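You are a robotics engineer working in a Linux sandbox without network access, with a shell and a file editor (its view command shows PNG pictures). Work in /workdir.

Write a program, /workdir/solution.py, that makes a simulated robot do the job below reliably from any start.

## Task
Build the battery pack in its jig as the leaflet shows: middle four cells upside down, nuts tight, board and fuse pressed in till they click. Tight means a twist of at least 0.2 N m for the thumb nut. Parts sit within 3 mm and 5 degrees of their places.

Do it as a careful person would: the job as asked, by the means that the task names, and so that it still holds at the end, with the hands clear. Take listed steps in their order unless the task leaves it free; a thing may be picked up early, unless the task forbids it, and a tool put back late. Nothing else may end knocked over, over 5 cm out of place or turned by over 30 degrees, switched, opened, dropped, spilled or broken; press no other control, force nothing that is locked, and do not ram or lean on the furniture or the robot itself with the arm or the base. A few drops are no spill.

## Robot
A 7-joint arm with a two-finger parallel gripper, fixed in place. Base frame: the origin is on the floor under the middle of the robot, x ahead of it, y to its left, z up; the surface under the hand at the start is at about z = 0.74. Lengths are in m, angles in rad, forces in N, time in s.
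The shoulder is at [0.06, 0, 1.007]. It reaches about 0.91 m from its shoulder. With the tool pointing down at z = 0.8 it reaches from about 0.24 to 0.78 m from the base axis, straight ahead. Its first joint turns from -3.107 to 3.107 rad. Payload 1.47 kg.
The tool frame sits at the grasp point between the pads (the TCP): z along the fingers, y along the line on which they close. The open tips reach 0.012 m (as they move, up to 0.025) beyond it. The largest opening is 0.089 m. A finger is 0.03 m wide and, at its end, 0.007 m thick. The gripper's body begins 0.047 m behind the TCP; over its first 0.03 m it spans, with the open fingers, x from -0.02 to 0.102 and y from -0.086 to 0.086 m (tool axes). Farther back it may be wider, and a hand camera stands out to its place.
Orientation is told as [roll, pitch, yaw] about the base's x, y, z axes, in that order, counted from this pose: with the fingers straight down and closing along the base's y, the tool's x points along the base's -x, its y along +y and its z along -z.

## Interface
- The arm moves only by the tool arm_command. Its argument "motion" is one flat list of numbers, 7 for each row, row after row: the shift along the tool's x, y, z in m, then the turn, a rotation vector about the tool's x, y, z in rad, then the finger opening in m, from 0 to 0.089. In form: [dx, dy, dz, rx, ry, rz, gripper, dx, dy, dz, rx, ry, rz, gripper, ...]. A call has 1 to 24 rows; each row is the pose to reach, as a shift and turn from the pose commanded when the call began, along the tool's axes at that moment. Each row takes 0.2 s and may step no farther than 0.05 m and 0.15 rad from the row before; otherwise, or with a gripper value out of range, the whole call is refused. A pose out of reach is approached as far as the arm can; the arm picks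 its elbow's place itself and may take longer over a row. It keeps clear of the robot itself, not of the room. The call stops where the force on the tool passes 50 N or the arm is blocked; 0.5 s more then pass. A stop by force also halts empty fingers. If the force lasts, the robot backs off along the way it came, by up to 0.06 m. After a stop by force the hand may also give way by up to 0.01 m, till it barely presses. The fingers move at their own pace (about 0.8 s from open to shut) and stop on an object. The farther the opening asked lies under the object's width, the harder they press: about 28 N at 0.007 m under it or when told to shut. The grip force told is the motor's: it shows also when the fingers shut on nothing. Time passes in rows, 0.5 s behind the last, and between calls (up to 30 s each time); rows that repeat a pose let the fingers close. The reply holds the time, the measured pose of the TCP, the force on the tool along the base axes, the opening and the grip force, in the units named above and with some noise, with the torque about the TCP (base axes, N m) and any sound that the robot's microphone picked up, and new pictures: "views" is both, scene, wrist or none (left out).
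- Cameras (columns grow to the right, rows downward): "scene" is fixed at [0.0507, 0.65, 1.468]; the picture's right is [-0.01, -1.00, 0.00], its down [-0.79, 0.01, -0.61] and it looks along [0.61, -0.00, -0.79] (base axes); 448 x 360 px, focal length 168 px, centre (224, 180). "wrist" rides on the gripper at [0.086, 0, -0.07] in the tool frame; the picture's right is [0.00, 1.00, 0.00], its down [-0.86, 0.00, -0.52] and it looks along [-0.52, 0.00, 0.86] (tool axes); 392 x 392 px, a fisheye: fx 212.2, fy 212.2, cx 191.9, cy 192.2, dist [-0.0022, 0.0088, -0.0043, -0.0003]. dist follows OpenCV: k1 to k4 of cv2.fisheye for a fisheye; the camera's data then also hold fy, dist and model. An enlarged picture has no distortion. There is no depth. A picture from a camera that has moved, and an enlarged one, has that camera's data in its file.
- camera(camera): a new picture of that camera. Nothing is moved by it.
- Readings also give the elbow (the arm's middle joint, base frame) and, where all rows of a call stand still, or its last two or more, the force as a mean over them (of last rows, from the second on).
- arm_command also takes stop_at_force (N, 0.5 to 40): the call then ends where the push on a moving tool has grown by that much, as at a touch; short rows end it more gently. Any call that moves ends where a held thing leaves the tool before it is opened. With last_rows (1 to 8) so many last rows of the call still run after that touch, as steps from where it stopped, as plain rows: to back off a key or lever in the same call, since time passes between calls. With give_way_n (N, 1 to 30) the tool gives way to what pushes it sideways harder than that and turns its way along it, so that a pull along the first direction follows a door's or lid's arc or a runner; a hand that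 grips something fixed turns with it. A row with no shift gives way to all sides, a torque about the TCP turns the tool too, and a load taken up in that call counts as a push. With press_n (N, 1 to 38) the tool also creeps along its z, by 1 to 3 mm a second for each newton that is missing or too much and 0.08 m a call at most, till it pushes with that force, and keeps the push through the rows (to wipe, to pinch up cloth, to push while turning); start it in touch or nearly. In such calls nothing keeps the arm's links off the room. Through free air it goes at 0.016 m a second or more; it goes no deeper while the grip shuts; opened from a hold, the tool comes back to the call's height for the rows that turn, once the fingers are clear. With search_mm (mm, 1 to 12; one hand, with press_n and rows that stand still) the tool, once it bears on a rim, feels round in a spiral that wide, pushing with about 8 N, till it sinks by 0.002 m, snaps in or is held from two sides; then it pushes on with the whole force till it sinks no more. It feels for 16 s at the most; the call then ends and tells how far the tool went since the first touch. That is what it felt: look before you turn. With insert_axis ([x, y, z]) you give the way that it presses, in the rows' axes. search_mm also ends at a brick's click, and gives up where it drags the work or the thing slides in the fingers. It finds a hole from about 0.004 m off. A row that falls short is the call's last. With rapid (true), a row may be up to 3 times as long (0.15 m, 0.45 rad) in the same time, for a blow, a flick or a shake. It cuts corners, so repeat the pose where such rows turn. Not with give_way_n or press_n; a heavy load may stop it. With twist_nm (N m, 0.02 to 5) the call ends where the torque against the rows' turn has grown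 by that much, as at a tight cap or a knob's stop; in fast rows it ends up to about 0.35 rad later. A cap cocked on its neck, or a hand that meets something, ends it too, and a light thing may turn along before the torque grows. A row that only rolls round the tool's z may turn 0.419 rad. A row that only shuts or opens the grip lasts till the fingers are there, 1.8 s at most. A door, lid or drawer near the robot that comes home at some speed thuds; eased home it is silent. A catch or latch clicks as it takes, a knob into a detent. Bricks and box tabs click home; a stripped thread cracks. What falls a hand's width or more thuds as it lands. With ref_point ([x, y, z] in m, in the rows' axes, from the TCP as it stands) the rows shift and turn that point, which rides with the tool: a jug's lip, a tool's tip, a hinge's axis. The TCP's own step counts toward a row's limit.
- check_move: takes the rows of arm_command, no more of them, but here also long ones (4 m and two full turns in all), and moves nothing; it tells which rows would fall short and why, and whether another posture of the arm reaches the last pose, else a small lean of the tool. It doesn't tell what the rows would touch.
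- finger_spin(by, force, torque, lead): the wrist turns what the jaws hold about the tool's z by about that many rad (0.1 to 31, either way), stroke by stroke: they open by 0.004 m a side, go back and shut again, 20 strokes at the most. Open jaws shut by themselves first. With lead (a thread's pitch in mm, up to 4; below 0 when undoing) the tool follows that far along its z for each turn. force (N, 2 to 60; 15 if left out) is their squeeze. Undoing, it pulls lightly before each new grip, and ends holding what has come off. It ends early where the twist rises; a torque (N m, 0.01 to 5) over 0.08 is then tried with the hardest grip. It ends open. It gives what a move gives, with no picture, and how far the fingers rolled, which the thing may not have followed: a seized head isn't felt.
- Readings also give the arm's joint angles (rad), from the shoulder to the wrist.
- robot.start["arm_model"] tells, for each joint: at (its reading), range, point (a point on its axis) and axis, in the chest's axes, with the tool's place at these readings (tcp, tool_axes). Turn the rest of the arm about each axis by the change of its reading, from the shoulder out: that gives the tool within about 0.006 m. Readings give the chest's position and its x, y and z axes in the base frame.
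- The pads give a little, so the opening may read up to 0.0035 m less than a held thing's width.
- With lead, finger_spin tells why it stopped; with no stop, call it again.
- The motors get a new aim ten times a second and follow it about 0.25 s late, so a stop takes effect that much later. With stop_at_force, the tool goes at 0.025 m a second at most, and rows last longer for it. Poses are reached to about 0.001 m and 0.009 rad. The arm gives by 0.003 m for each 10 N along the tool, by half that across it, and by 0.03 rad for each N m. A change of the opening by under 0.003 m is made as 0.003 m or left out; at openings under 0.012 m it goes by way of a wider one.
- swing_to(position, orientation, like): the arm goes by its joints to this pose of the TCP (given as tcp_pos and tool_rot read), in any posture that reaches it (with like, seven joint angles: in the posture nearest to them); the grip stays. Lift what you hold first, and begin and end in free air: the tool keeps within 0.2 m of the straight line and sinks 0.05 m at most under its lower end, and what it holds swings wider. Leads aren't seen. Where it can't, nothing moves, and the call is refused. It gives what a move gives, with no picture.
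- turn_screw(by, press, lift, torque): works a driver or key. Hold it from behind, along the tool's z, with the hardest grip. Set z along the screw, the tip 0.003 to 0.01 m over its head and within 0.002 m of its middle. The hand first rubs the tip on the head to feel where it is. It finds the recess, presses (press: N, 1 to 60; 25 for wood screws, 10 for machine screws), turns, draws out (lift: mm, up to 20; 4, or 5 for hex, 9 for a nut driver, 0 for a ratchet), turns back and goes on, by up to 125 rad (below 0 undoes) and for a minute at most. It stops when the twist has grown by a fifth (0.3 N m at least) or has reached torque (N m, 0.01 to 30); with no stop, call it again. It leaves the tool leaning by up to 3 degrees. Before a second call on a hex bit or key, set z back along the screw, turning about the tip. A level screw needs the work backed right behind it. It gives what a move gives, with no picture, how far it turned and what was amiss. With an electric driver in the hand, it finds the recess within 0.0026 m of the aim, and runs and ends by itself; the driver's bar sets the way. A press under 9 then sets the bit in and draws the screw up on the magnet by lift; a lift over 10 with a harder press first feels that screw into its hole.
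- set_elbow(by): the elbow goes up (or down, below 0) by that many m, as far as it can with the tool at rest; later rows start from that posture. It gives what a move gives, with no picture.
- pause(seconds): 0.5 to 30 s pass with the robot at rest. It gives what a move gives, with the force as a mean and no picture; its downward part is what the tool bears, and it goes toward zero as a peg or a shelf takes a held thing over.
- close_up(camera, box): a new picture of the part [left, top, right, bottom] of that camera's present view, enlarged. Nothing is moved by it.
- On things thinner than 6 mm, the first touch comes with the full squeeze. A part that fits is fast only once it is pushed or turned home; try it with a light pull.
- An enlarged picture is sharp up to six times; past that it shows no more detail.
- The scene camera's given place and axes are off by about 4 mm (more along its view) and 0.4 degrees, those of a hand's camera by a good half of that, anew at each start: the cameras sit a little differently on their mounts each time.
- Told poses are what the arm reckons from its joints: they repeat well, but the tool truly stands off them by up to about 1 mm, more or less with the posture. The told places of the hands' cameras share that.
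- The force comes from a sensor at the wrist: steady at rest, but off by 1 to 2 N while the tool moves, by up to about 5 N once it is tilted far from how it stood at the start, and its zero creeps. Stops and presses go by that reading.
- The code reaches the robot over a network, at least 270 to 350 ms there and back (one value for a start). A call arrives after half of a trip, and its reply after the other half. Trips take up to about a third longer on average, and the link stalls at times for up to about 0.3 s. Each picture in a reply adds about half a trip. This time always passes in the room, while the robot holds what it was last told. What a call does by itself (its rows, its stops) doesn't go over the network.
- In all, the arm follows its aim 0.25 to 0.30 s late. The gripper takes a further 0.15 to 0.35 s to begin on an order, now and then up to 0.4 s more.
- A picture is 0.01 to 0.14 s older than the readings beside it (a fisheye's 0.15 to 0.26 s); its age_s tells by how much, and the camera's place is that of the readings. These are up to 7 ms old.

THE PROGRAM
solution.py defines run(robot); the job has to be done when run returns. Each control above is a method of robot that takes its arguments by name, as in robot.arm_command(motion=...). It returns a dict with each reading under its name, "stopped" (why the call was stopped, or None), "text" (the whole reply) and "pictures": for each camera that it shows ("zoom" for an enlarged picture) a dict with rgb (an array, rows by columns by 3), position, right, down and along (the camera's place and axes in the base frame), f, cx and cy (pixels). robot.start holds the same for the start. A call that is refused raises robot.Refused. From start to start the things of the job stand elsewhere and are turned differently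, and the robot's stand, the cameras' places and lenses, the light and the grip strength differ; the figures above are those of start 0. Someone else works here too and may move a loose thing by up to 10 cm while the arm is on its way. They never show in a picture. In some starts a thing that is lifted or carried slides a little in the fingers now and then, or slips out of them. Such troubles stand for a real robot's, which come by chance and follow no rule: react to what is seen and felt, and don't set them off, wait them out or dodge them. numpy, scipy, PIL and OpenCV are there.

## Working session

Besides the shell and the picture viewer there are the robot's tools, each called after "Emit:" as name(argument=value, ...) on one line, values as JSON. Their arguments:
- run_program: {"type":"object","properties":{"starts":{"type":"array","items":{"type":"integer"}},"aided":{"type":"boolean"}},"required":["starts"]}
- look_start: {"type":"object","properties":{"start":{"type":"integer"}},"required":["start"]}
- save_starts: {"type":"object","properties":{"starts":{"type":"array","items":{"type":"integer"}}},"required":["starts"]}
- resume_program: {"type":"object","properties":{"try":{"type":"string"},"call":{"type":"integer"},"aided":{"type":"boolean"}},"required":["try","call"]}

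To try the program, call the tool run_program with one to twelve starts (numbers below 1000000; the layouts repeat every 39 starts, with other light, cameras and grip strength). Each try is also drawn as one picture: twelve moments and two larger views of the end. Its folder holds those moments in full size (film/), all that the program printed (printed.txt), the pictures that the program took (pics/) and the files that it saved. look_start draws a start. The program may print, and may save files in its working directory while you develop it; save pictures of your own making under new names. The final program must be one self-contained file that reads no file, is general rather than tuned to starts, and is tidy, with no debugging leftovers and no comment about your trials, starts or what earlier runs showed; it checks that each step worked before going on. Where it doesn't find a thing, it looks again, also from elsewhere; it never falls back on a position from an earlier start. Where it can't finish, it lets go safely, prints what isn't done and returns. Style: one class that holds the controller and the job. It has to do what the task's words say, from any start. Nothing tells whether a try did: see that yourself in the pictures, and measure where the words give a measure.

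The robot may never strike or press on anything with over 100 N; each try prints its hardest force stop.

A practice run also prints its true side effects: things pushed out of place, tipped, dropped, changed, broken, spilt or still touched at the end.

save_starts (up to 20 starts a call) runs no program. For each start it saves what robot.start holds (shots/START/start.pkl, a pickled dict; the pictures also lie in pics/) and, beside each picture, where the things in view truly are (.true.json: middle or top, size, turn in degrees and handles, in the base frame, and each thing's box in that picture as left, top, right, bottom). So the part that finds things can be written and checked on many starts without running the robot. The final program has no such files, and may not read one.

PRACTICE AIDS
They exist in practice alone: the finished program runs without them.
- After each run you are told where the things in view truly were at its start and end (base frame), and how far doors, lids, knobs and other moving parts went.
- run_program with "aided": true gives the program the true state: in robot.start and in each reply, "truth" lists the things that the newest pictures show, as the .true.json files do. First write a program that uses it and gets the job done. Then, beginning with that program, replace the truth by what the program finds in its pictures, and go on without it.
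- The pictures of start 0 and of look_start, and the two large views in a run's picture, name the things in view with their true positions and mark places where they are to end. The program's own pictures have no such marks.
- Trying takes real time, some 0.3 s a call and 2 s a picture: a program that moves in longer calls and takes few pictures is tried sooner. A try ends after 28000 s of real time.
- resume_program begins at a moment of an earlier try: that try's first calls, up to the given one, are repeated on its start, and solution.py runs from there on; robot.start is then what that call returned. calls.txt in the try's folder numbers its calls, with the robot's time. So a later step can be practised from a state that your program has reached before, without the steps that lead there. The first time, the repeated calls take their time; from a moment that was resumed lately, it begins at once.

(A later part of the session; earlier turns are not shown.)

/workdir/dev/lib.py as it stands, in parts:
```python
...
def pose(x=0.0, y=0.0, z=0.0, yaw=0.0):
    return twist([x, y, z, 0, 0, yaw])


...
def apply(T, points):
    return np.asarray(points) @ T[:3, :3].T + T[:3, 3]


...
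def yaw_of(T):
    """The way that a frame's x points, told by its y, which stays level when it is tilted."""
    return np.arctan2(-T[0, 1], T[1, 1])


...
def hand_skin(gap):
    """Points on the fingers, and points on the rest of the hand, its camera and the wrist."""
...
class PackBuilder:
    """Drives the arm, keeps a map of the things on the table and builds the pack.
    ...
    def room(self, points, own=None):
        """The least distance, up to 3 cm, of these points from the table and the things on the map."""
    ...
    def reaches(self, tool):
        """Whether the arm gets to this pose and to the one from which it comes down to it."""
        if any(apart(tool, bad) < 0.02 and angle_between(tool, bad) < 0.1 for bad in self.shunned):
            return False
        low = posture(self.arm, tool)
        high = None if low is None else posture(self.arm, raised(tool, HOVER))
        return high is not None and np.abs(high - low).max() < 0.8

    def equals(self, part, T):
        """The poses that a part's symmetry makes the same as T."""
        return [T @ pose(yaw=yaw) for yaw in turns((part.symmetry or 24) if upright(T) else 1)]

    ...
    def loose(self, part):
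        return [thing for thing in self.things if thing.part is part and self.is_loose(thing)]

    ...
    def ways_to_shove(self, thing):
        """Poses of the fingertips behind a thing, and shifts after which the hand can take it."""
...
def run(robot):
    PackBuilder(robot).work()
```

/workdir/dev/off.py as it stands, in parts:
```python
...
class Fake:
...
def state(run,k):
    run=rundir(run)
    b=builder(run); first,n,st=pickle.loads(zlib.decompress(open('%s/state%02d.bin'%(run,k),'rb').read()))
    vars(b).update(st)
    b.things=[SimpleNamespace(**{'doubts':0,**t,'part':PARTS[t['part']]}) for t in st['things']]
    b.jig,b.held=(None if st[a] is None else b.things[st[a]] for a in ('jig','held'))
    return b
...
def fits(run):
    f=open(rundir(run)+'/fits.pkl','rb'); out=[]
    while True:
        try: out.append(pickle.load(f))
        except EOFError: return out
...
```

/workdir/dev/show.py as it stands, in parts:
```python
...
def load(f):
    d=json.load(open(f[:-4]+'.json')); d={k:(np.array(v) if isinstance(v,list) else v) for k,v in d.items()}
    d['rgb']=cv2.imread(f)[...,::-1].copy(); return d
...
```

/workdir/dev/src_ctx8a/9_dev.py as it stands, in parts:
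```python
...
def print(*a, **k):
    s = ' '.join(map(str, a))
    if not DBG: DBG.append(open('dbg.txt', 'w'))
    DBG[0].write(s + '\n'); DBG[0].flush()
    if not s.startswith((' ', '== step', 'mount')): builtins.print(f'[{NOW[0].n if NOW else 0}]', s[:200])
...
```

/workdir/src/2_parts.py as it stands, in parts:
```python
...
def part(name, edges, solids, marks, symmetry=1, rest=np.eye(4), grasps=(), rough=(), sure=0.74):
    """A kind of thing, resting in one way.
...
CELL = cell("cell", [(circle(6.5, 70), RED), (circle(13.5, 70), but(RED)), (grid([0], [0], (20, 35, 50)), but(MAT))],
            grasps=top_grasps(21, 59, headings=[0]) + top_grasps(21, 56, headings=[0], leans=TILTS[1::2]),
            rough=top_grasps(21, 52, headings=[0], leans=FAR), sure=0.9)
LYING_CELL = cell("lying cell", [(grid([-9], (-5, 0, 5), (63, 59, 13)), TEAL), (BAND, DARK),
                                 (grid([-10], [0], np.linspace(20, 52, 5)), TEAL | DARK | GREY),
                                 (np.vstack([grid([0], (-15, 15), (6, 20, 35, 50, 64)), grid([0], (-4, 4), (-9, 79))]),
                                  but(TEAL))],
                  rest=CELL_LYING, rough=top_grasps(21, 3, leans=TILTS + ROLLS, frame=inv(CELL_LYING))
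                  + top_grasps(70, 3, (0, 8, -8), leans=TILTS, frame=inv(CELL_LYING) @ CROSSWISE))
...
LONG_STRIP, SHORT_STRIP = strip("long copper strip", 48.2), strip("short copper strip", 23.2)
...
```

```bash
cd /workdir; cat src/9_dev.py; cat mk.py; cat build.sh; cat dev/ed.py; cat lg.sh sum.sh ov.py; ls dev; ls runs | tail -30
```

```text
# ================================================================ DEV HARNESS
import pickle, base64, zlib, time, traceback
np.set_printoptions(suppress=True, linewidth=200, precision=4)
RESUME = None
LAST = None
HOOK = None
SKIP = ()
PARTS = {p.name: p for p in SOUGHT}


import builtins
DBG = []
def print(*a, **k):
    s = ' '.join(map(str, a))
    if not DBG: DBG.append(open('dbg.txt', 'w'))
    DBG[0].write(s + '\n'); DBG[0].flush()
    if not s.startswith((' ', '== step', 'mount')): builtins.print(f'[{NOW[0].n if NOW else 0}]', s[:200])
NOW = []


class Proxy:
    def __init__(s, robot, n=0):
        s.r, s.n, s.t, s.truth = robot, n, 0, None
        s.start, s.Refused = robot.start, robot.Refused; NOW.append(s)
        s.log = open('log.txt', 'w'); s.tf = open('truth.pkl', 'wb')

    def __getattr__(s, name):
        def f(**kw):
            try:
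                r = getattr(s.r, name)(**kw)
            except s.Refused as e:
                print('  REFUSED', s.n, name, str(e)[:200]); raise
            s.n += 1
            s.t = r.get('t', s.t)
            if r.get('truth') and r.get('pictures'): s.truth = r['truth']; pickle.dump((s.n, s.truth), s.tf); s.tf.flush()
            o = {k: v for k, v in kw.items() if k != 'motion'}
            if 'motion' in kw: o['rows'] = len(kw['motion']) // 7; o['last'] = np.round(kw['motion'][-7:], 4).tolist()
            if name == 'swing_to': o = {k: np.round(v, 3).tolist() for k, v in o.items()}
            keys = {k: v for k, v in r.items() if k not in ('text', 'pictures', 'truth', 'elbow', 'chest position', 'chest axes', 'ft_torque') and not k.startswith('joints allow') and v is not None}
            s.log.write(f'{s.n} {name} {o} -> {keys}\n'); s.log.flush()
            extra = {k: (v[:75] if k == 'stopped' else v) for k, v in keys.items() if not k.startswith('stopped in') and k not in ('t', 'tcp_pos', 'tool_rot', 'contact_force', 'finger_gap', 'gripper_force', 'joint angles', 'mean force', 'stops so far')}
            if extra and 'tcp_pos' in r and not (len(extra) == 1 and 'changed by as much' in str(r.get('stopped'))): print(f'  [{s.n}] {name}', r['tcp_pos'], 'F', r['contact_force'], 'gap', r['finger_gap'], str(extra)[:330])
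            return r
        return f


def debug(self, tag, view, thing, T, share, frame=None):
    P = self.robot
    d = untwist(inv(frame if frame is not None else pose(*thing.pose[:3, 3])) @ T @ inv(thing.pose) @ (frame if frame is not None else pose(*thing.pose[:3, 3])))
    msg = f'  [{P.n}] {tag} {thing.part.name} share {share:.2f} change {(d[:3] * 1000).round(1)} {np.degrees(d[3:]).round(1)}'
    mid = apply(T, thing.part.corners.mean(0))
    msg += f' at {mid.round(4)}'
    truth = P.truth['things'] if isinstance(P.truth, dict) else P.truth
    if truth:
        best = min(truth, key=lambda t: norm(np.array(t.get('centre', [9, 9, 9])) - mid))
        e = mid - best.get('centre', [9, 9, 9])
        if norm(e) < 0.03: msg += f" | vs {best['name'][:12]} {(e * 1000).round(1)} tilt {best.get('tilt')}"
    FULL.write(msg + '\n'); FULL.flush()
    if share < 0.6 or tag == 'jig' or (tag == 'sits' and thing.part.symmetry) or np.abs(d[:3]).max() > (0.002 if tag != 'measure' else 0.006): print(msg)
    im = cv2.resize((view.image[..., ::-1] * 255).astype(np.uint8), None, fx=2, fy=2, interpolation=cv2.INTER_CUBIC)
    local, normals, found = trace(view, thing, T, 0.0005)
    if len(local):
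        miss = misses(view, T, local, normals)[0]
        for (u, v), ok in zip(project(view, apply(T, local)), found & (np.abs(miss) < 0.6 + view.f[0] / 1000)):
            cv2.circle(im, (int(u * 2 + 1), int(v * 2 + 1)), 1, (255, 0, 255) if ok else (0, 255, 255), -1)
    cv2.imwrite(f'd{P.n:04d}_{tag}_{len(glob_(P.n, tag))}.jpg', im)
    pickle.dump(dict(camera=view.camera, part=thing.part.name, T=T, before=thing.pose, tool=self.tool, gap=self.gap, n=P.n, tag=tag,
                     things=[(t.part.name, t.pose, t is thing) for t in self.things]), FITS); FITS.flush()


def glob_(n, tag):
    import glob
    return glob.glob(f'd{n:04d}_{tag}_*.jpg')


def trace_(self, tag, thing):
    self.robot.log.write(f'# {tag} {thing.part.name} {thing.score:.2f} {thing.pose[:3, 3].round(3)} {np.degrees(yaw_of(thing.pose)):.0f}\n')


PackBuilder.debug, PackBuilder.trace_ = debug, trace_


def save(b, k):
    st = {a: v for a, v in vars(b).items() if a not in ('robot', 'things', 'jig', 'held')}
    st['things'] = [dict(vars(t), part=t.part.name) for t in b.things]
    st['jig'] = next((i for i, t in enumerate(b.things) if t is b.jig), None)
    st['held'] = next((i for i, t in enumerate(b.things) if t is b.held), None)
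    st['lens'] = dict(b.lens, rgb=np.zeros_like(b.lens['rgb']))
    open(f'state{k:02d}.bin', 'wb').write(zlib.compress(pickle.dumps((k, b.robot.n, st))))


def run(robot):
    global FITS, FULL
    FULL = open('fits.txt', 'w')
    FITS = open('fits.pkl', 'wb')
    first = 0
    if RESUME:
        first, n, st = pickle.loads(zlib.decompress(base64.b64decode(RESUME)))
        b = PackBuilder.__new__(PackBuilder)
        vars(b).update(st)
        b.robot = Proxy(robot, n)
        b.things = [SimpleNamespace(**{'doubts': 0, **t, 'part': PARTS[t['part']]}) for t in st['things']]
        b.jig, b.held = (None if st[a] is None else b.things[st[a]] for a in ('jig', 'held'))
        vars(b).setdefault('avoided', []); vars(b).setdefault('clicked', False); vars(b).setdefault('force', np.zeros(3))
    else:
        b = PackBuilder(Proxy(robot))
    if HOOK:
        return HOOK(b)
    steps = b.steps()
    for k in range(first, len(steps) if LAST is None else LAST + 1):
        if k in SKIP: continue
        save(b, k)
        print(f'== step {k} {steps[k][0]} call {b.robot.n} t {b.robot.t} cpu {time.process_time():.0f}')
        if b.build(steps[k:k + 1]):
            break
    else:
        save(b, k + 1)
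    with suppress(RuntimeError): b.rise()
    print(f'== end call {b.robot.n} t {b.robot.t} cpu {time.process_time():.0f}')
    for t in b.things:
        if not t.in_pack: print('   map', t.part.name, round(t.score, 2), t.pose[:3, 3].round(3), round(np.degrees(yaw_of(t.pose)))) if LAST == 0 and (t.part is not CELL or t.pose[2, 3] < 0.742) else 0
    print('   cells', len(b.loose(CELL)))
#!/usr/bin/env python3
"mk.py [--from RUN STEP] [--last K] [--hook FILE] : dev build"
import sys,glob,base64,pickle,zlib,subprocess
sys.path.insert(0,'/workdir/dev')
from show import rundir
a=sys.argv[1:]
lib=''.join(open(f).read() for f in sorted(glob.glob('/workdir/src/[1-6]_*.py')))
open('/workdir/dev/lib.py','w').write(lib)
s=lib+open('/workdir/src/9_dev.py').read()
if '--from' in a:
    i=a.index('--from'); run=rundir(a[i+1])
    raw=open('%s/state%02d.bin'%(run,int(a[i+2])),'rb').read()
    print('resume',run.split('/')[-1],'call',pickle.loads(zlib.decompress(raw))[1])
    s=s.replace('RESUME = None','RESUME = %r'%base64.b64encode(raw))
if '--last' in a: s=s.replace('LAST = None','LAST = %d'%int(a[a.index('--last')+1]))
if '--skip' in a: s=s.replace('SKIP = ()','SKIP = '+a[a.index('--skip')+1])
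if '--tries' in a: s=s.replace('ATTEMPTS = 7','ATTEMPTS = '+a[a.index('--tries')+1])
if '--once' in a: s=s.replace('ATTEMPTS = 7','ATTEMPTS = 1')
if '--hook' in a: s+='\n'+open(a[a.index('--hook')+1]).read()+'\nHOOK = hook\n'
open('/workdir/solution.py','w').write(s); compile(s,'solution.py','exec'); print('ok',len(s.splitlines()))
#!/bin/bash
# ./build.sh [final|lib]
cd /workdir
case "$1" in
 final) cat src/[1-6]_*.py | grep -v '#DBG' > solution.py ;;
 lib) cat src/[1-6]_*.py > dev/lib.py ;;
 *) cat src/[1-6]_*.py src/9_dev.py > solution.py; cat src/[1-6]_*.py > dev/lib.py ;;
esac
python3 -m py_compile solution.py && wc -l solution.py
def ed(path,*pairs):
    p='/workdir/src/'+path; s=open(p).read()
    for a,b in zip(pairs[::2],pairs[1::2]):
        assert s.count(a)==1,(path,s.count(a),a[:80])
        s=s.replace(a,b)
    open(p,'w').write(s)
def rep(path,start,end,new):
    "replace from start up to (not including) end"
    p='/workdir/src/'+path; s=open(p).read()
    assert s.count(start)==1,(path,s.count(start),start)
    a=s.index(start); b=s.index(end,a+1) if end else len(s)
    open(p,'w').write(s[:a]+new+s[b:])
#!/bin/bash
# lg.sh RUN FROM TO : compact log
python3 - "$@" <<'P'
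import sys,re,ast; sys.path.insert(0,'/workdir/dev')
from show import rundir
import numpy as np
a,b=int(sys.argv[2]),int(sys.argv[3]); on=False
for l in open(rundir(sys.argv[1])+'/log.txt'):
    if l[0]=='#':
        if on and 'cell' not in l: print(l.rstrip())
        continue
    n,name,rest=l.split(' ',2); on=a<=int(n)<=b
    if not on: continue
    o,r=rest.split(' -> '); r=ast.literal_eval(r.strip()); o=ast.literal_eval(o)
    if 'tcp_pos' not in r: print(n,name); continue
    op=o.pop('last',[None])[-1]
    for k in ('position','orientation','like','insert_axis'): o.pop(k,None)
    print(n,name[:5],''.join(f'{k[:7]}={v} ' for k,v in o.items()),'op',op,r['tcp_pos'],np.degrees(r['tool_rot']).round().astype(int).tolist(),'F',r['contact_force'],'gap',r['finger_gap'],(r.get('stopped') or '')[:60].replace('stopped in row','STOP').replace('the force on the tool ',''),r.get('heard',''))
P
#!/bin/bash
# sum.sh RUN : anomalies of a dev run
for d in runs/$1_start*; do echo "== $d $(grep -c snap $d/dbg.txt) snaps; $(grep -E '^   plug [0-9]+ \[' $d/dbg.txt | tail -1 | tr -s ' ') grip $(grep -o "'gripper_force': [0-9.]*" $d/log.txt | awk '{print $2}' | sort -n | tail -1); $(grep -E '^   push' $d/dbg.txt | tr -s ' ' | sed 's/\[0[^]]*\]//' | grep True | tr '\n' ' ')"
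grep -E "insert|share 0\.[0-4]|tumbled|fingertips|crack|too hard|passed|blocked" $d/dbg.txt | grep -v "probe 0 0 short -\?0.00[012]\|probe 0 0 short -\?0.0$\|drop 0.01 probe 0 0\|hold tumbled" | cut -c1-150; done
#!/usr/bin/env python3
"ov.py RUN cols scale n... : overlays (dNNNN) or pictures (pNNN) by call number"
import sys,glob,cv2; sys.path.insert(0,'/workdir/dev')
from show import grid
from show import pic_of,rundir
run=rundir(sys.argv[1]); fs=[]
for a in sys.argv[4:]:
    if a[0]=='p': fs+=[pic_of(run)[int(a[1:])]]
    elif a.isdigit(): fs+=sorted(glob.glob('%s/d%04d_*.jpg'%(run,int(a))))
    else: fs+=sorted(glob.glob('%s/d*_%s_*.jpg'%(run,a)))
ims=[cv2.resize(cv2.imread(f),(784,784),interpolation=cv2.INTER_CUBIC)[...,::-1] for f in fs]
grid(ims,'/workdir/pics/a.png',int(sys.argv[2]),float(sys.argv[3]),[f.split('/')[-1][:-4] for f in fs])
base.py
c1.py
c2.py
c3.py
c4.py
cal0.pkl
e.py
e1.py
e2.py
e3.py
ed.py
far.py
fz.py
h1.py
h2.py
h3.py
h4.py
h5.py
h6.py
h7.py
lay.py
lib.py
meas.py
nuts.py
off.py
reach.py
scene_plan.py
show.py
sock.py
src_ctx7
src_ctx8a
t.py
t1.py
t10.py
t11.py
t12.py
t13.py
t14.py
t15.py
t16.py
t17.py
t2.py
t3.py
t4.py
t5.py
t6.py
t7.py
t8.py
t9.py
truth.py
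v0.py
021_start9
022_start2
023_start2
024_start2
025_start2
026_start2
027_start1
027_start11
027_start13
027_start14
027_start16
027_start17
027_start18
027_start19
027_start4
027_start5
027_start6
027_start8
028_start39
028_start40
028_start41
028_start42
028_start45
028_start46
028_start47
028_start48
028_start49
028_start51
028_start52
028_start54
```

```bash
cd /workdir; cat runs/028_start41/printed.txt | tail -30; grep -n "" runs/028_start41/dbg.txt | tail -60 | cut -c1-220
```

```text
[282] cell 9: the cell slipped out of the fingers
[400] short strip: there is no room to take the short copper strip
[406] short strip: there is no room to take the short copper strip
[412] short strip: there is no room to take the short copper strip
[418] short strip: there is no room to take the short copper strip
[424] short strip: there is no room to take the short copper strip
[430] short strip: there is no room to take the short copper strip
[436] short strip: there is no room to take the short copper strip
[439] == end call 439 t 798.1 cpu 81
1:== step 0 finding the jig and the parts call 0 t 0 cpu 1
2:mount [1.74 1.52 1.39 1.68 0.66 0.48] own [0.09 0.08 0.15 0.04 0.05 0.07]
3:  [16] jig jig share 0.87 change [ 0.8 -2.3  1.3] [-0.   0.   0.2] at [0.3609 0.4182 0.7918]
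4:== step 1 cell 1 call 26 t 47.4 cpu 10
5:   insert cell drop 0.0 probe 0 0 short 0.0182
6:== step 2 cell 2 call 52 t 89.8 cpu 11
7:  [64] hold cell share 0.89 change [ 1.1  0.4 -2.4] [ 0.2 -0.4  0. ] at [0.3084 0.455  0.8702] | vs round cell [0.4 1.  2.2] tilt 0
8:   insert cell drop 0.0 probe 0 0 short 0.0013
9:== step 3 cell 3 call 71 t 124.2 cpu 13
10:  [83] hold cell share 0.80 change [ 1.   0.4 -2.2] [ 0.3 -0.4 -0. ] at [0.3439 0.455  0.8705] | vs round cell [0.9 1.  1.5] tilt 0
11:   insert cell drop 0.011 probe 0 0 short 0.0008
12:== step 4 cell 4 call 89 t 155.3 cpu 14
13:  [101] hold cell share 0.85 change [ 1.1  0.4 -2.2] [-0.4 -0.4 -0. ] at [0.326  0.437  0.8703] | vs round cell [0.  1.  1.3] tilt 0
14:   insert cell drop 0.012 probe 0 0 short 0.0004
15:== step 5 cell 5 call 107 t 186.5 cpu 16
16:  [137] hold lying cell share 0.75 change [ 0.9  0.3 -2.4] [ 0.2 -1.5 -0.1] at [0.3622 0.4357 0.8701] | vs round cell [1.2 0.7 1.1] tilt 180
17:   insert lying cell drop 0.0 probe 0 0 short 0.0186
18:== step 6 cell 6 call 157 t 277.0 cpu 19
19:  REFUSED 185 swing_to it found no way there; nothing moved
20:  [189] hold lying cell share 0.84 change [ 0.7  0.3 -2.6] [-0.  -1.3 -0.1] at [0.3432 0.4172 0.8702] | vs round cell [0.2 0.2 2.2] tilt 180
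21:   insert lying cell drop 0.01 probe 0 0 short 0.0007
22:== step 7 cell 7 call 195 t 350.4 cpu 22
23:  [208] hold cell share 0.81 change [ 2.   0.2 -2.8] [ 0.3 -0.3 -0.1] at [0.3599 0.2217 0.8137] | vs round cell [-0.1  1.7  0.7] tilt 90
24:   insert lying cell drop 0.0 probe 0 0 short 0.0007
25:== step 8 cell 8 call 234 t 424.6 cpu 25
26:  [248] hold cell share 0.81 change [ 1.7  0.3 -2.7] [-0.8 -0.6 -0. ] at [0.3595 0.2214 0.8138] | vs round cell [-0.5  1.4  0.8] tilt 90
27:  REFUSED 262 swing_to it found no way there; nothing moved
28:  [266] hold lying cell share 0.80 change [ 1.1  0.3 -2.4] [ 0.1 -3.5 -0.1] at [0.3608 0.4005 0.8702] | vs round cell [-0.2 -0.5  2.2] tilt 178
29:   insert lying cell drop 0.01 probe 0 0 short 0.0006
30:== step 9 cell 9 call 274 t 501.9 cpu 28
31:  [282] arm_command [0.1591, 0.5884, 0.8539] F [0.7, -0.8, 0.6] gap 0.0097 {'stopped': 'stopped in row 4: the held thing left the tool; the commanded pose is now t'}
32:cell 9: the cell slipped out of the fingers
33:   insert cell drop 0.012 probe 0 0 short -0.0002
34:== step 10 cell 10 call 302 t 555.1 cpu 31
35:  [314] hold cell share 0.89 change [ 1.1  0.4 -2.3] [ 0.3 -0.4 -0. ] at [0.3791 0.3835 0.8707] | vs round cell [1.1 1.5 1.7] tilt 0
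36:   insert cell drop 0.012 probe 0 0 short 0.0005
37:== step 11 cell 11 call 320 t 588.3 cpu 32
38:  [332] hold cell share 0.89 change [ 1.1  0.4 -2.2] [-0.5 -0.4  0. ] at [0.4144 0.3834 0.8699] | vs round cell [0.4 1.4 1.9] tilt 1
39:   insert cell drop 0.012 probe 0 0 short -0.0002
40:== step 12 cell 12 call 338 t 620.0 cpu 34
41:  [350] hold cell share 0.89 change [ 1.2  0.4 -2.3] [-0.3 -0.5 -0. ] at [0.3971 0.3659 0.8705] | vs round cell [1.1 0.9 1.5] tilt 0
42:   insert cell drop 0.012 probe 0 0 short 0.0004
43:== step 13 upper cell holder call 356 t 653.9 cpu 35
44:   insert upper cell holder drop 0.0 probe 0 0 short 0.0004
45:  [379] sits upper cell holder share 1.00 change [-0.5 -0.   0.1] [-0. -0.  0.] at [0.3603 0.4182 0.8204] | vs upper cell h [-0.7  0.2  1.4] tilt 0
46:== step 14 long strip call 379 t 690.2 cpu 37
47:   insert long copper strip drop 0.0 probe 0 0 short 0.0005
48:  [397] sits long copper strip share 1.00 change [-0.2  0.5 -0.1] [0.1 0.1 0.1] at [0.3422 0.4366 0.8351] | vs long copper  [0.2 1.6 1.1] tilt 0
49:== step 15 short strip call 397 t 720.9 cpu 38
50:short strip: there is no room to take the short copper strip
51:short strip: there is no room to take the short copper strip
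52:short strip: there is no room to take the short copper strip
53:short strip: there is no room to take the short copper strip
54:short strip: there is no room to take the short copper strip
55:short strip: there is no room to take the short copper strip
56:short strip: there is no room to take the short copper strip
57:== end call 439 t 798.1 cpu 81
58:   cells 0
```

```bash
cd /workdir; ./lg.sh 28.41 397 412; ls runs/028_start41 | tail -30; cat dev/show.py | head -60; cat dev/t17.py dev/t16.py | head -80
```

```text
397 close_up
398 arm_c rows=3  op 0.05 [0.3945, 0.482, 0.8712] [0, 15, -45] F [0.8, -0.2, 1.1] gap 0.0505  
399 camera
400 close_up
401 arm_c rows=2  op 0.05 [0.3951, 0.4806, 0.9001] [0, 15, -45] F [1.0, -0.4, 0.3] gap 0.0505  
402 arm_c rows=1  op 0.089 [0.3952, 0.4814, 0.9008] [0, 15, -45] F [1.0, -0.2, 0.7] gap 0.0888  
403 camera
404 arm_c rows=2  op 0.089 [0.3965, 0.4823, 0.8709] [0, 15, -45] F [1.2, -0.2, 0.9] gap 0.0888  
405 camera
406 close_up
407 arm_c rows=1  op 0.089 [0.3965, 0.482, 0.8906] [0, 15, -45] F [1.4, -0.6, 0.8] gap 0.0888  
408 arm_c rows=1  op 0.089 [0.3966, 0.4822, 0.8909] [0, 15, -45] F [1.1, -0.3, 0.6] gap 0.0888  
409 camera
410 arm_c rows=1  op 0.089 [0.397, 0.482, 0.8715] [0, 15, -45] F [0.8, -0.2, 1.0] gap 0.0888  
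411 camera
412 close_up
d0418_measure_0.jpg
d0424_measure_0.jpg
d0430_measure_0.jpg
d0436_measure_0.jpg
dbg.txt
film
film.png
fits.pkl
fits.txt
log.txt
pics
printed.txt
solution.py
state00.bin
state01.bin
state02.bin
state03.bin
state04.bin
state05.bin
state06.bin
state07.bin
state08.bin
state09.bin
state10.bin
state11.bin
state12.bin
state13.bin
state14.bin
state15.bin
truth.pkl
import sys,pickle,cv2,numpy as np
def grid(ims,out,cols,scale=1.0,labels=None):
    ims=[cv2.resize(np.ascontiguousarray(i[...,::-1]) if i.ndim==3 else cv2.cvtColor(i,cv2.COLOR_GRAY2BGR),None,fx=scale,fy=scale,interpolation=cv2.INTER_CUBIC if scale>1 else cv2.INTER_AREA) for i in ims]
    H=max(i.shape[0] for i in ims);W=max(i.shape[1] for i in ims)
    M=np.zeros(((len(ims)+cols-1)//cols*H,cols*W,3),np.uint8)
    for k,i in enumerate(ims):
        if labels: cv2.putText(i,str(labels[k]),(3,14),0,0.5,(255,0,255),1)
        M[k//cols*H:k//cols*H+i.shape[0],k%cols*W:k%cols*W+i.shape[1]]=i
    cv2.imwrite(out,M)
if __name__=='__main__':
    L=pickle.load(open(sys.argv[1]+'/log.pkl','rb'))
    sel=sys.argv[4:]
    idx=[i for i,e in enumerate(L) if e['tag'] in sel or str(i) in sel or sel==['all']]
    grid([L[i]['pic']['rgb'] for i in idx],'/workdir/pics/a.png',int(sys.argv[2]),float(sys.argv[3]),[f"{i} {L[i]['tag']}" for i in idx])
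import json,glob
def load(f):
    d=json.load(open(f[:-4]+'.json')); d={k:(np.array(v) if isinstance(v,list) else v) for k,v in d.items()}
    d['rgb']=cv2.imread(f)[...,::-1].copy(); return d
def loadrun(run): return [load(f) for f in sorted(glob.glob(run+'/pics/*.png'))]

def pic_of(run):
    "call number -> picture file"
    fs=sorted([f for f in glob.glob(run+'/pics/*.png') if 'scene' not in f],key=lambda f:int(f.split('/')[-1].split('_')[0]))
    ns=[int(l.split()[0]) for l in open(run+'/log.txt') if l[0]!='#' and l.split()[1] in('camera','close_up') and "'scene'" not in l]
    d=dict(zip(ns[::-1],fs[::-1])); d.setdefault(0,fs[0]); return d


def rundir(n):
    "8 or '8.1' -> run folder"
    a=str(n).split('.')
    return sorted(glob.glob('/workdir/runs/%03d_start%s'%(int(a[0]),a[1] if len(a)>1 else '*')))[0]
from off import *
import ast
b=state('18.1',5)
def d(j):
    tool,points,_=forward(b.arm,np.array(j))
    links = np.vstack([np.linspace(points[3], points[5], 8), np.linspace(points[6], tool[:3, 3], 5)])
    return norm(links[:, :2] - MAST, axis=1).min()
print('refused',[round(d(j),3) for j in ([2.131,0.318,-0.059,2.073,-1.193,1.172,2.308],[2.074,0.86,-0.112,1.208,-0.838,1.621,2.183],[2.103,0.9,-0.116,1.138,-0.819,1.661,2.175],[2.0,-0.13,0,2.1,0,0.7,0])])
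J=[ast.literal_eval(re.search(r"'joint angles': (\[.*?\])",l).group(1)) for f in glob.glob('../runs/01[68]_*/log.txt') for l in open(f) if ' swing_to ' in l]
J.sort(key=d)
for j in J[:22]: print(round(d(j),3),j)
from off import *
b=state('18.1',5)
print(b.arm.range, b.arm.points)
cell=b.next_cell(PLUS_END); T,g,sp=next(b.ways_to_take(cell,PLUS_END))
b.held=cell; b.grasp=SimpleNamespace(tool=g.tool,width=g.width); b.gap=0.0207
b.aim=raised(T@g.tool,0.13); b.tool=b.aim; b.joints=posture(b.arm,b.aim); print('from',b.joints)
for k,P in zip(range(8),b.places_for(LYING_CELL,MINUS_END)):
    tool=b.aloft(raised(P@g.tool,HOVER))
    print(P[:3,3],tool[:3,3],np.degrees(Rotation.from_matrix(tool[:3,:3]@FINGERS_DOWN).as_euler('xyz')).round(),posture(b.arm,tool))
im,px=mapimg(b); cv2.imwrite('../pics/a.png',im)
```

```bash
cd /workdir; cat dev/off.py; ./ov.py 28.41 2 0.7 p403 p405 406; grep "measure short" runs/028_start41/fits.txt
```

```text
import sys,pickle,time,glob,re; sys.path.insert(0,'/workdir/dev')
import lib
from lib import *
from show import grid as mont, load, pic_of
np.set_printoptions(suppress=True,linewidth=200,precision=3)
from show import rundir
class Fake:
    Refused=KeyError
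    def __init__(s,start): s.start=start
def builder(run):
    st=int(run.split('start')[-1])
    start=pickle.load(open('/workdir/shots/%d/start.pkl'%st,'rb'))
    b=PackBuilder(Fake(start)); b.debug=lambda *a,**k:None; b.trace_=lambda tag,t:print('   ',tag,t.part.name,round(t.score,2),t.pose[:3,3].round(3))
    return b
def planimg(plan):
    cols={0:(0,0,0),MAT:(60,130,90),GREY:(200,200,200),DARK:(50,50,50),RED:(255,0,0),ORANGE:(255,140,0),YELLOW:(255,255,0),BLUE:(0,0,255),TEAL:(0,220,220),OTHER:(255,0,255)}
    im=np.zeros(plan.shape+(3,),np.uint8)
    for k,c in cols.items(): im[plan==k]=c
    return im[::-1,::-1].copy()

import zlib
PARTS={p.name:p for p in SOUGHT}
def state(run,k):
    run=rundir(run)
    b=builder(run); first,n,st=pickle.loads(zlib.decompress(open('%s/state%02d.bin'%(run,k),'rb').read()))
    vars(b).update(st)
    b.things=[SimpleNamespace(**{'doubts':0,**t,'part':PARTS[t['part']]}) for t in st['things']]
    b.jig,b.held=(None if st[a] is None else b.things[st[a]] for a in ('jig','held'))
    return b
def mapimg(b,s=800):
    im=np.zeros((900,900,3),np.uint8)+40
    px=lambda p:(int(700-p[1]*s),int(780-p[0]*s))
    for p in np.argwhere(b.mat)*MAP_STEP-MAP_REACH: cv2.circle(im,px(p),2,(50,110,80),-1)
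    for t in b.things:
        cv2.polylines(im,[cv2.convexHull(np.array([px(p) for p in apply(t.pose,t.part.corners)]))],True,(255,255,255))
        if t.part is not CELL: cv2.putText(im,t.part.name[:6],px(t.pose[:3,3]),0,0.4,(255,255,0))
    for r in (0.33,0.62): cv2.circle(im,px((0.06,0)),int(r*s),(120,120,255))
    return im,px

def fits(run):
    f=open(rundir(run)+'/fits.pkl','rb'); out=[]
    while True:
        try: out.append(pickle.load(f))
        except EOFError: return out
def fitview(run,e):
    "view and thing of a recorded fit"
    pic=load(pic_of(rundir(run))[e['n']]); view=make_view(pic,e['camera'])
    things=[SimpleNamespace(part=PARTS[p],pose=T,own=o) for p,T,o in e['things']]
    view.blockers=[(None,e['tool'],hand_solids(e['gap']))]+[(t,t.pose,t.part.solids) for t in things]
    return view,next(t for t in things if t.own)
  [400] measure short copper strip share 1.00 change [1.8 0.8 0.1] [-0.  -0.  -4.5] at [0.3951 0.4846 0.7501] | vs short copper [0.1 0.6 0.1] tilt 0
  [406] measure short copper strip share 1.00 change [0.1 0.  0.1] [-0.  -0.  -0.2] at [0.3952 0.4846 0.7501] | vs short copper [0.2 0.6 0.1] tilt 0
  [412] measure short copper strip share 1.00 change [-0.1  0.3  0.1] [-0.  -0.   0.1] at [0.3951 0.485  0.7502] | vs short copper [0.1 1.  0.2] tilt 0
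  [418] measure short copper strip share 1.00 change [-0.  -0.   0.1] [-0.  -0.  -0.1] at [0.3951 0.4849 0.7502] | vs short copper [0.1 0.9 0.2] tilt 0
  [424] measure short copper strip share 1.00 change [ 0.1 -0.1  0.1] [-0.  -0.   0.2] at [0.3952 0.4848 0.7503] | vs short copper [0.2 0.8 0.3] tilt 0
  [430] measure short copper strip share 1.00 change [-0.3  0.1  0.1] [-0. -0.  0.] at [0.395  0.485  0.7503] | vs short copper [-0.   1.   0.3] tilt 0
  [436] measure short copper strip share 1.00 change [ 0.1 -0.1  0.1] [-0.  -0.  -0.1] at [0.3951 0.4848 0.7504] | vs short copper [0.1 0.8 0.4] tilt 0
```

View /workdir/pics/a.png

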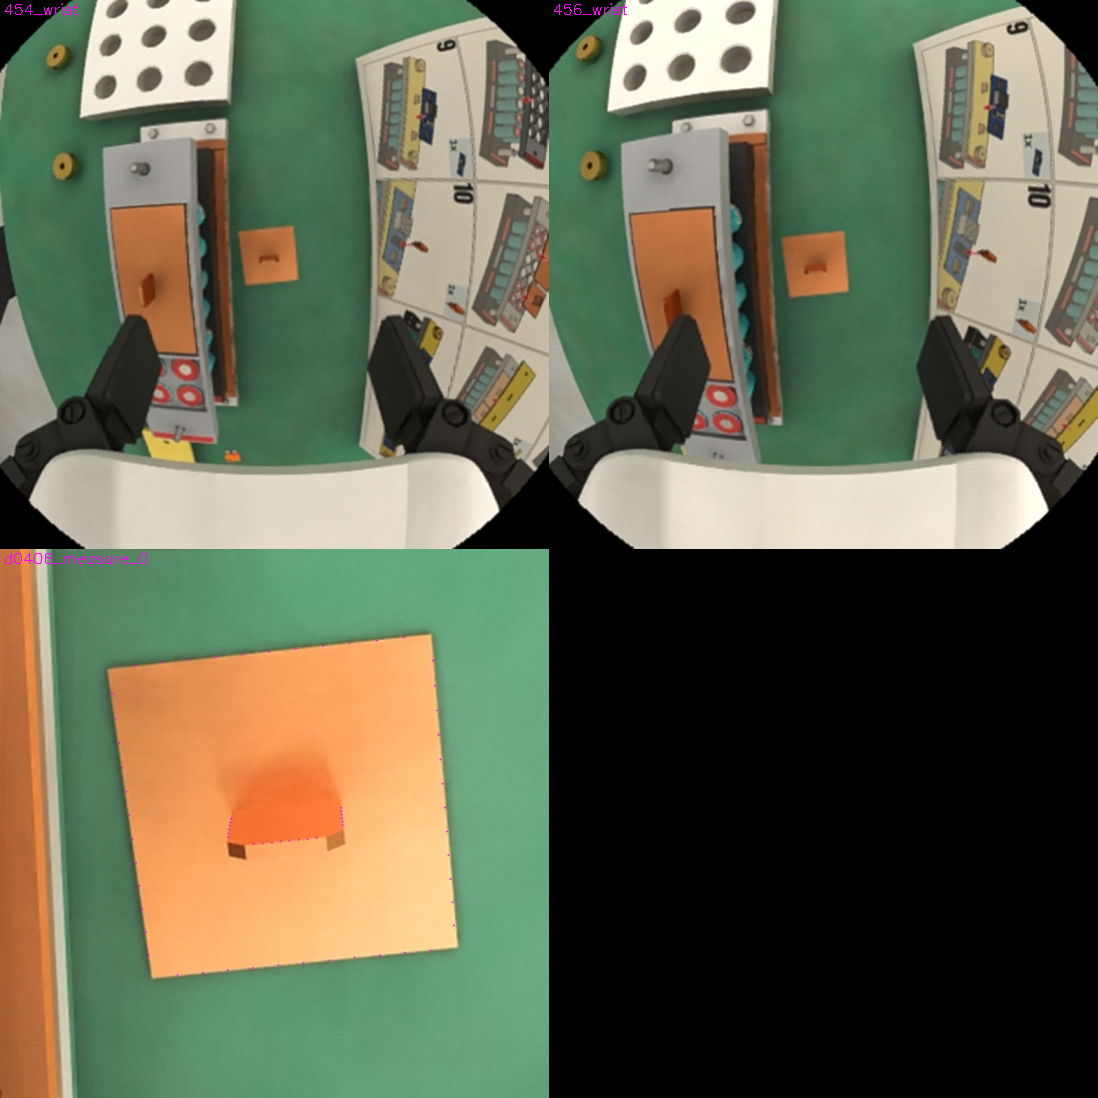

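```bash
cd /workdir; ./build.sh lib >/dev/null; ls shots | tr '\n' ' '; cat > dev/t18.py <<'E'
from off import *
import off
def builder2(run):
    st=int(run.split('start')[-1])%39
    start=pickle.load(open('/workdir/shots/%d/start.pkl'%st,'rb'))
    b=PackBuilder(Fake(start)); b.debug=lambda *a,**k:None; b.trace_=lambda tag,t:None
    return b
off.builder=builder2
b=state('28.41',15)
s=b.loose(SHORT_STRIP)[0]
e=[e for e in fits('28.41') if e['n']==406][0]
s.pose=e['T']
print(apply(inv(b.jig.pose),s.pose[:3,3]), np.degrees(yaw_of(s.pose)-yaw_of(b.jig.pose)))
for t in b.things:
    if t.part is not CELL and t.part is not LYING_CELL: print(t.part.name, apply(inv(b.jig.pose),t.pose[:3,3]), np.degrees(yaw_of(t.pose)-yaw_of(b.jig.pose)).round())
for g in SHORT_STRIP.grasps+SHORT_STRIP.rough:
    out=[]
    for T in b.equals(s.part,s.pose):
        tool=T@g.tool
        f,r=(apply(tool,p) for p in hand_skin(round(g.width+0.007,3)))
        out.append((b.reaches(tool),round(b.room(f+[0,0,.0015],s),4),round(b.room(r,s),4)))
    print(g.width,np.degrees(np.arccos(-g.tool[2,2])).round(),out)
t0=time.time()
print(next(b.ways_to_shove(s),None),time.time()-t0)
E
cd dev; python3 t18.py
```

```text
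0 1 10 11 12 13 14 15 16 17 18 19 2 3 4 5 6 7 8 9 [-0.023  0.071 -0.009] 95.84350779366711
tray [-0.242 -0.024 -0.009] 179.0
leaflet [ 0.013  0.167 -0.009] 5.0
jig [0. 0. 0.] 0.0
upper cell holder [-0.    -0.     0.064] 0.0
clamp lid [ 0.29  -0.048  0.009] 0.0
lid rest [ 0.29  -0.048  0.009] 0.0
circuit board [ 0.381  0.208 -0.009] 110.0
short copper strip [-0.023  0.071 -0.009] 96.0
fuse [ 0.225  0.024 -0.008] 8.0
long copper strip [-0.026 -0.     0.076] 180.0
thumb nut [-0.232 -0.136 -0.009] 45.0
thumb nut [-0.115 -0.119 -0.009] 45.0
0.002 0.0 [(np.True_, np.float64(0.0082), np.float64(0.0002)), (False, np.float64(0.0082), np.float64(-0.0002))]
0.002 0.0 [(False, np.float64(0.0082), np.float64(-0.0002)), (np.True_, np.float64(0.0082), np.float64(0.0002))]
0.002 10.0 [(np.True_, np.float64(0.0082), np.float64(-0.0042)), (False, np.float64(0.0082), np.float64(0.0026))]
0.002 10.0 [(False, np.float64(0.0082), np.float64(0.0026)), (np.True_, np.float64(0.0082), np.float64(-0.0042))]
0.002 10.0 [(np.True_, np.float64(0.0082), np.float64(0.0065)), (False, np.float64(0.0082), np.float64(-0.0072))]
0.002 10.0 [(False, np.float64(0.0082), np.float64(-0.0072)), (np.True_, np.float64(0.0082), np.float64(0.0065))]
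0.002 20.0 [(np.True_, np.float64(0.0082), np.float64(-0.0078)), (False, np.float64(0.0082), np.float64(0.0138))]
0.002 20.0 [(False, np.float64(0.0082), np.float64(0.0138)), (np.True_, np.float64(0.0082), np.float64(-0.0078))]
0.002 20.0 [(np.True_, np.float64(0.0082), np.float64(-0.0087)), (False, np.float64(0.0082), np.float64(-0.0091))]
0.002 20.0 [(False, np.float64(0.0082), np.float64(-0.0091)), (np.True_, np.float64(0.0082), np.float64(-0.0087))]
0.002 30.0 [(np.True_, np.float64(0.0083), np.float64(-0.0081)), (False, np.float64(0.0083), np.float64(0.0094))]
0.002 30.0 [(False, np.float64(0.0083), np.float64(0.0094)), (np.True_, np.float64(0.0083), np.float64(-0.0081))]
0.002 38.0 [(np.True_, np.float64(0.0063), np.float64(-0.0099)), (False, np.float64(0.0063), np.float64(-0.0109))]
0.002 38.0 [(False, np.float64(0.0063), np.float64(-0.0109)), (np.True_, np.float64(0.0063), np.float64(-0.0099))]
0.002 46.0 [(np.True_, np.float64(0.0063), np.float64(-0.0103)), (False, np.float64(0.0063), np.float64(-0.0141))]
0.002 46.0 [(False, np.float64(0.0063), np.float64(-0.0141)), (np.True_, np.float64(0.0063), np.float64(-0.0103))]
0.002 54.0 [(np.True_, np.float64(0.0064), np.float64(-0.0103)), (False, np.float64(0.0064), np.float64(-0.0149))]
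0.002 54.0 [(False, np.float64(0.0064), np.float64(-0.0149)), (np.True_, np.float64(0.0064), np.float64(-0.0103))]
0.016 0.0 [(np.True_, np.float64(0.0057), np.float64(-0.0072)), (np.True_, np.float64(0.0057), np.float64(-0.0072))]
0.016 0.0 [(np.True_, np.float64(0.0057), np.float64(-0.0072)), (np.True_, np.float64(0.0057), np.float64(-0.0072))]
0.016 10.0 [(np.True_, np.float64(0.0057), np.float64(-0.0044)), (np.True_, np.float64(0.0057), np.float64(-0.008))]
0.016 10.0 [(np.True_, np.float64(0.0057), np.float64(-0.008)), (np.True_, np.float64(0.0057), np.float64(-0.0044))]
0.016 10.0 [(np.True_, np.float64(0.0057), np.float64(-0.008)), (np.True_, np.float64(0.0057), np.float64(-0.0044))]
0.016 10.0 [(np.True_, np.float64(0.0057), np.float64(-0.0044)), (np.True_, np.float64(0.0057), np.float64(-0.008))]
0.016 20.0 [(np.True_, np.float64(0.0057), np.float64(-0.0049)), (np.True_, np.float64(0.0057), np.float64(-0.0066))]
0.016 20.0 [(np.True_, np.float64(0.0057), np.float64(-0.0066)), (np.True_, np.float64(0.0057), np.float64(-0.0049))]
0.016 20.0 [(np.True_, np.float64(0.0057), np.float64(-0.0066)), (np.True_, np.float64(0.0057), np.float64(-0.0049))]
0.016 20.0 [(np.True_, np.float64(0.0057), np.float64(-0.0049)), (np.True_, np.float64(0.0057), np.float64(-0.0066))]
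0.016 30.0 [(np.True_, np.float64(0.0057), np.float64(-0.0047)), (np.True_, np.float64(0.0057), np.float64(-0.0083))]
0.016 30.0 [(np.True_, np.float64(0.0057), np.float64(-0.0083)), (np.True_, np.float64(0.0057), np.float64(-0.0047))]
0.016 38.0 [(np.True_, np.float64(0.0056), np.float64(-0.004)), (np.True_, np.float64(0.0056), np.float64(-0.0094))]
0.016 38.0 [(np.True_, np.float64(0.0056), np.float64(-0.0094)), (np.True_, np.float64(0.0056), np.float64(-0.004))]
0.016 46.0 [(np.True_, np.float64(0.0056), np.float64(-0.0043)), (np.True_, np.float64(0.0056), np.float64(-0.0098))]
0.016 46.0 [(np.True_, np.float64(0.0056), np.float64(-0.0098)), (np.True_, np.float64(0.0056), np.float64(-0.0043))]
0.016 54.0 [(np.True_, np.float64(0.0056), np.float64(-0.004)), (np.True_, np.float64(0.0056), np.float64(-0.0094))]
0.016 54.0 [(np.True_, np.float64(0.0056), np.float64(-0.0094)), (np.True_, np.float64(0.0056), np.float64(-0.004))]
None 2.0890822410583496
```

```bash
cd /workdir; for d in runs/0{16,17,18,19,20,21,27,28}_start*; do n=$(grep -c "slipped out" $d/dbg.txt 2>/dev/null); echo "== $d slips $n last: $(grep '== step' $d/dbg.txt | tail -1 | cut -c1-30)"; grep -B1 "slipped out" $d/dbg.txt | grep -v "^--" | sed -e 's/F \[.*gap/gap/' -e 's/the commanded.*//' | cut -c1-130 | paste - - ; done 2>/dev/null | cut -c1-200
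```

```text
== runs/016_start0 slips 0 last: == step 21 fuse call 546 t 134
== runs/016_start11 slips 0 last: == step 21 fuse call 526 t 123
== runs/016_start15 slips 0 last: == step 21 fuse call 514 t 125
== runs/016_start4 slips 0 last: == step 21 fuse call 531 t 126
== runs/016_start5 slips 0 last: == step 21 fuse call 535 t 134
== runs/016_start7 slips 0 last: == step 21 fuse call 515 t 130
== runs/017_start0 slips 0 last: 
== runs/018_start1 slips 1 last: == step 5 cell 5 call 107 t 19
  [69] arm_command [0.2885, 0.4676, 0.8528] gap 0.0101 {'stopped': 'stopped in row 4: the held thing left the tool; 	cell 3: the cell slipped out of the fingers
== runs/018_start10 slips 0 last: == step 21 fuse call 560 t 144
== runs/018_start12 slips 1 last: == step 21 fuse call 581 t 144
  [416] arm_command [0.4691, 0.4988, 0.9109] gap 0.0 {'stopped': 'stopped in row 4: the held thing left the tool; 	short strip: the short copper strip slipped out of the fingers
== runs/018_start13 slips 1 last: == step 8 cell 8 call 216 t 40
  [66] arm_command [0.2293, 0.5809, 0.8533] gap 0.0099 {'stopped': 'stopped in row 4: the held thing left the tool; 	cell 3: the cell slipped out of the fingers
== runs/018_start2 slips 0 last: == step 21 fuse call 699 t 153
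== runs/018_start3 slips 2 last: == step 21 fuse call 540 t 132
  [131] arm_command [0.4296, 0.2319, 0.7938] gap 0.0133 {'stopped': 'stopped in row 4: the held thing left the tool; 	cell 5: the lying cell slipped out of the fingers
  [274] arm_command [0.1791, 0.5776, 0.956] gap 0.0129 {'stopped': 'stopped in row 4: the held thing left the tool; 	cell 9: the cell slipped out of the fingers
== runs/018_start6 slips 0 last: == step 21 fuse call 574 t 140
== runs/018_start7 slips 0 last: == step 21 fuse call 515 t 133
== runs/018_start8 slips 3 last: == step 21 fuse call 560 t 145
  [86] arm_command [0.2568, 0.5958, 0.8537] gap 0.0101 {'stopped': 'stopped in row 4: the held thing left the tool; 	cell 4: the cell slipped out of the fingers
  [369] arm_command [0.0532, 0.6636, 0.9067] gap 0.0 {'stopped': 'stopped in row 4: the held thing left the tool; 	long strip: the long copper strip slipped out of the fingers
  [570] swing_to [0.459, 0.3212, 0.9371] gap 0.0109 {'stopped': 'the held thing left the tool; 	fuse: the fuse slipped out of the fingers
== runs/018_start9 slips 0 last: == step 21 fuse call 517 t 133
== runs/019_start0 slips 0 last: 
== runs/019_start12 slips 0 last: 
== runs/019_start2 slips 0 last: 
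== runs/019_start9 slips 0 last: 
== runs/020_start12 slips 0 last: 
== runs/020_start2 slips 0 last: 
== runs/020_start9 slips 0 last: 
== runs/021_start0 slips 0 last: 
== runs/021_start12 slips 0 last: 
== runs/021_start2 slips 0 last: 
== runs/021_start3 slips 0 last: 
== runs/021_start6 slips 0 last: 
== runs/021_start9 slips 0 last: 
== runs/027_start1 slips 2 last: == step 21 fuse call 593 t 139
  [167] arm_command [0.3996, 0.1048, 0.794] gap 0.0097 {'stopped': 'stopped in row 4: the held thing left the tool; 	cell 6: the lying cell slipped out of the fingers
  [547] arm_command [0.7815, 0.1167, 0.7976] gap 0.0141 {'stopped': 'stopped in row 4: the held thing left the tool; 	circuit board: the circuit board slipped out of the fingers
== runs/027_start11 slips 0 last: == step 21 fuse call 544 t 126
== runs/027_start13 slips 2 last: == step 21 fuse call 591 t 135
  [261] arm_command [0.1792, 0.6487, 0.8538] gap 0.0097 {'stopped': 'stopped in row 4: the held thing left the tool; 	cell 9: the cell slipped out of the fingers
  [511] arm_command [0.7801, 0.4213, 0.9097] gap 0.0145 {'stopped': 'stopped in row 4: the held thing left the tool; 	circuit board: the circuit board slipped out of the fingers
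== runs/027_start14 slips 1 last: == step 21 fuse call 551 t 131
  [578] arm_command [0.2621, 0.32, 0.8852] gap 0.0063 {'stopped': 'stopped in row 4: the held thing left the tool; 	fuse: the fuse slipped out of the fingers
== runs/027_start16 slips 1 last: == step 21 fuse call 553 t 134
  [32] arm_command [0.2943, 0.7817, 0.8502] gap 0.0088 {'stopped': 'stopped in row 4: the held thing left the tool; 	cell 1: the cell slipped out of the fingers
== runs/027_start17 slips 0 last: == step 21 fuse call 511 t 126
== runs/027_start18 slips 0 last: == step 21 fuse call 579 t 141
== runs/027_start19 slips 0 last: == step 21 fuse call 552 t 138
== runs/027_start4 slips 0 last: == step 21 fuse call 529 t 126
== runs/027_start5 slips 0 last: == step 21 fuse call 548 t 142
== runs/027_start6 slips 0 last: == step 21 fuse call 588 t 134
== runs/027_start8 slips 0 last: == step 21 fuse call 555 t 131
== runs/028_start39 slips 1 last: == step 21 fuse call 558 t 132
  [266] arm_command [0.1761, 0.6397, 0.859] gap 0.0097 {'stopped': 'stopped in row 1: the held thing left the tool; 	cell 9: the cell slipped out of the fingers
== runs/028_start40 slips 1 last: == step 21 fuse call 537 t 132
  [278] arm_command [0.1995, 0.4956, 0.8608] gap 0.0097 {'stopped': 'stopped in row 1: the held thing left the tool; 	cell 10: the cell slipped out of the fingers
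== runs/028_start41 slips 1 last: == step 15 short strip call 39
  [282] arm_command [0.1591, 0.5884, 0.8539] gap 0.0097 {'stopped': 'stopped in row 4: the held thing left the tool; 	cell 9: the cell slipped out of the fingers
== runs/028_start42 slips 2 last: == step 18 second nut call 479
  [31] arm_command [0.3616, 0.5254, 0.9593] gap 0.0084 {'stopped': 'stopped in row 4: the held thing left the tool; 	cell 1: the cell slipped out of the fingers
  [450] arm_command [0.2676, 0.3097, 0.7942] gap 0.0139 {'stopped': 'stopped in row 4: the held thing left the tool; 	first nut: the thumb nut slipped out of the fingers
== runs/028_start45 slips 0 last: == step 21 fuse call 579 t 148
== runs/028_start46 slips 0 last: == step 21 fuse call 525 t 129
== runs/028_start47 slips 3 last: == step 18 second nut call 465
  [149] arm_command [0.1951, 0.5597, 0.845] gap 0.0096 {'stopped': 'stopped in row 4: the held thing left the tool; 	cell 6: the cell slipped out of the fingers
  [440] arm_command [0.1858, 0.4223, 0.8879] gap 0.0141 {'stopped': 'stopped in row 4: the held thing left the tool; 	first nut: the thumb nut slipped out of the fingers
  [475] swing_to [0.4593, 0.3198, 0.905] gap 0.0141 {'stopped': 'the held thing left the tool; 	second nut: the thumb nut slipped out of the fingers
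== runs/028_start48 slips 0 last: == step 21 fuse call 501 t 126
== runs/028_start49 slips 3 last: == step 21 fuse call 571 t 135
  [331] arm_command [0.2052, 0.6033, 0.8538] gap 0.0097 {'stopped': 'stopped in row 4: the held thing left the tool; 	cell 12: the cell slipped out of the fingers
  [423] arm_command [0.4213, 0.2606, 0.7965] gap 0.0 {'stopped': 'stopped in row 4: the held thing left the tool; 	short strip: the short copper strip slipped out of the fingers
  [629] arm_command [0.421, 0.3207, 0.7913] gap 0.0076 {'stopped': 'stopped in row 4: the held thing left the tool; 	fuse: the fuse slipped out of the fingers
== runs/028_start51 slips 3 last: == step 21 fuse call 617 t 144
  [431] arm_command [0.5966, 0.1413, 0.8972] gap 0.0444 {'stopped': 'stopped in row 4: the held thing left the tool; 	lid: the clamp lid slipped out of the fingers
  [553] arm_command [0.7671, 0.2747, 0.9085] gap 0.0316 {'stopped': 'stopped in row 4: the held thing left the tool; 	circuit board: the circuit board slipped out of the fingers
  [632] arm_command [0.3792, 0.2803, 0.7735] gap 0.006 {'stopped': 'stopped in row 12: the held thing left the tool; 	fuse: the fuse slipped out of the fingers
== runs/028_start52 slips 2 last: == step 21 fuse call 584 t 141
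  [364] arm_command [0.3332, 0.3662, 0.797] gap 0.0 {'stopped': 'stopped in row 4: the held thing left the tool; 	long strip: the long copper strip slipped out of the fingers
  [477] arm_command [0.3392, 0.3194, 0.9037] gap 0.014 {'stopped': 'stopped in row 4: the held thing left the tool; 	second nut: the thumb nut slipped out of the fingers
== runs/028_start54 slips 2 last: == step 21 fuse call 592 t 136
  [108] arm_command [0.2722, 0.5612, 0.9463] gap 0.0096 {'stopped': 'stopped in row 4: the held thing left the tool; 	cell 5: the cell slipped out of the fingers
  [136] arm_command [0.4613, 0.1459, 0.7941] gap 0.0096 {'stopped': 'stopped in row 4: the held thing left the tool; 	cell 5: the lying cell slipped out of the fingers
```

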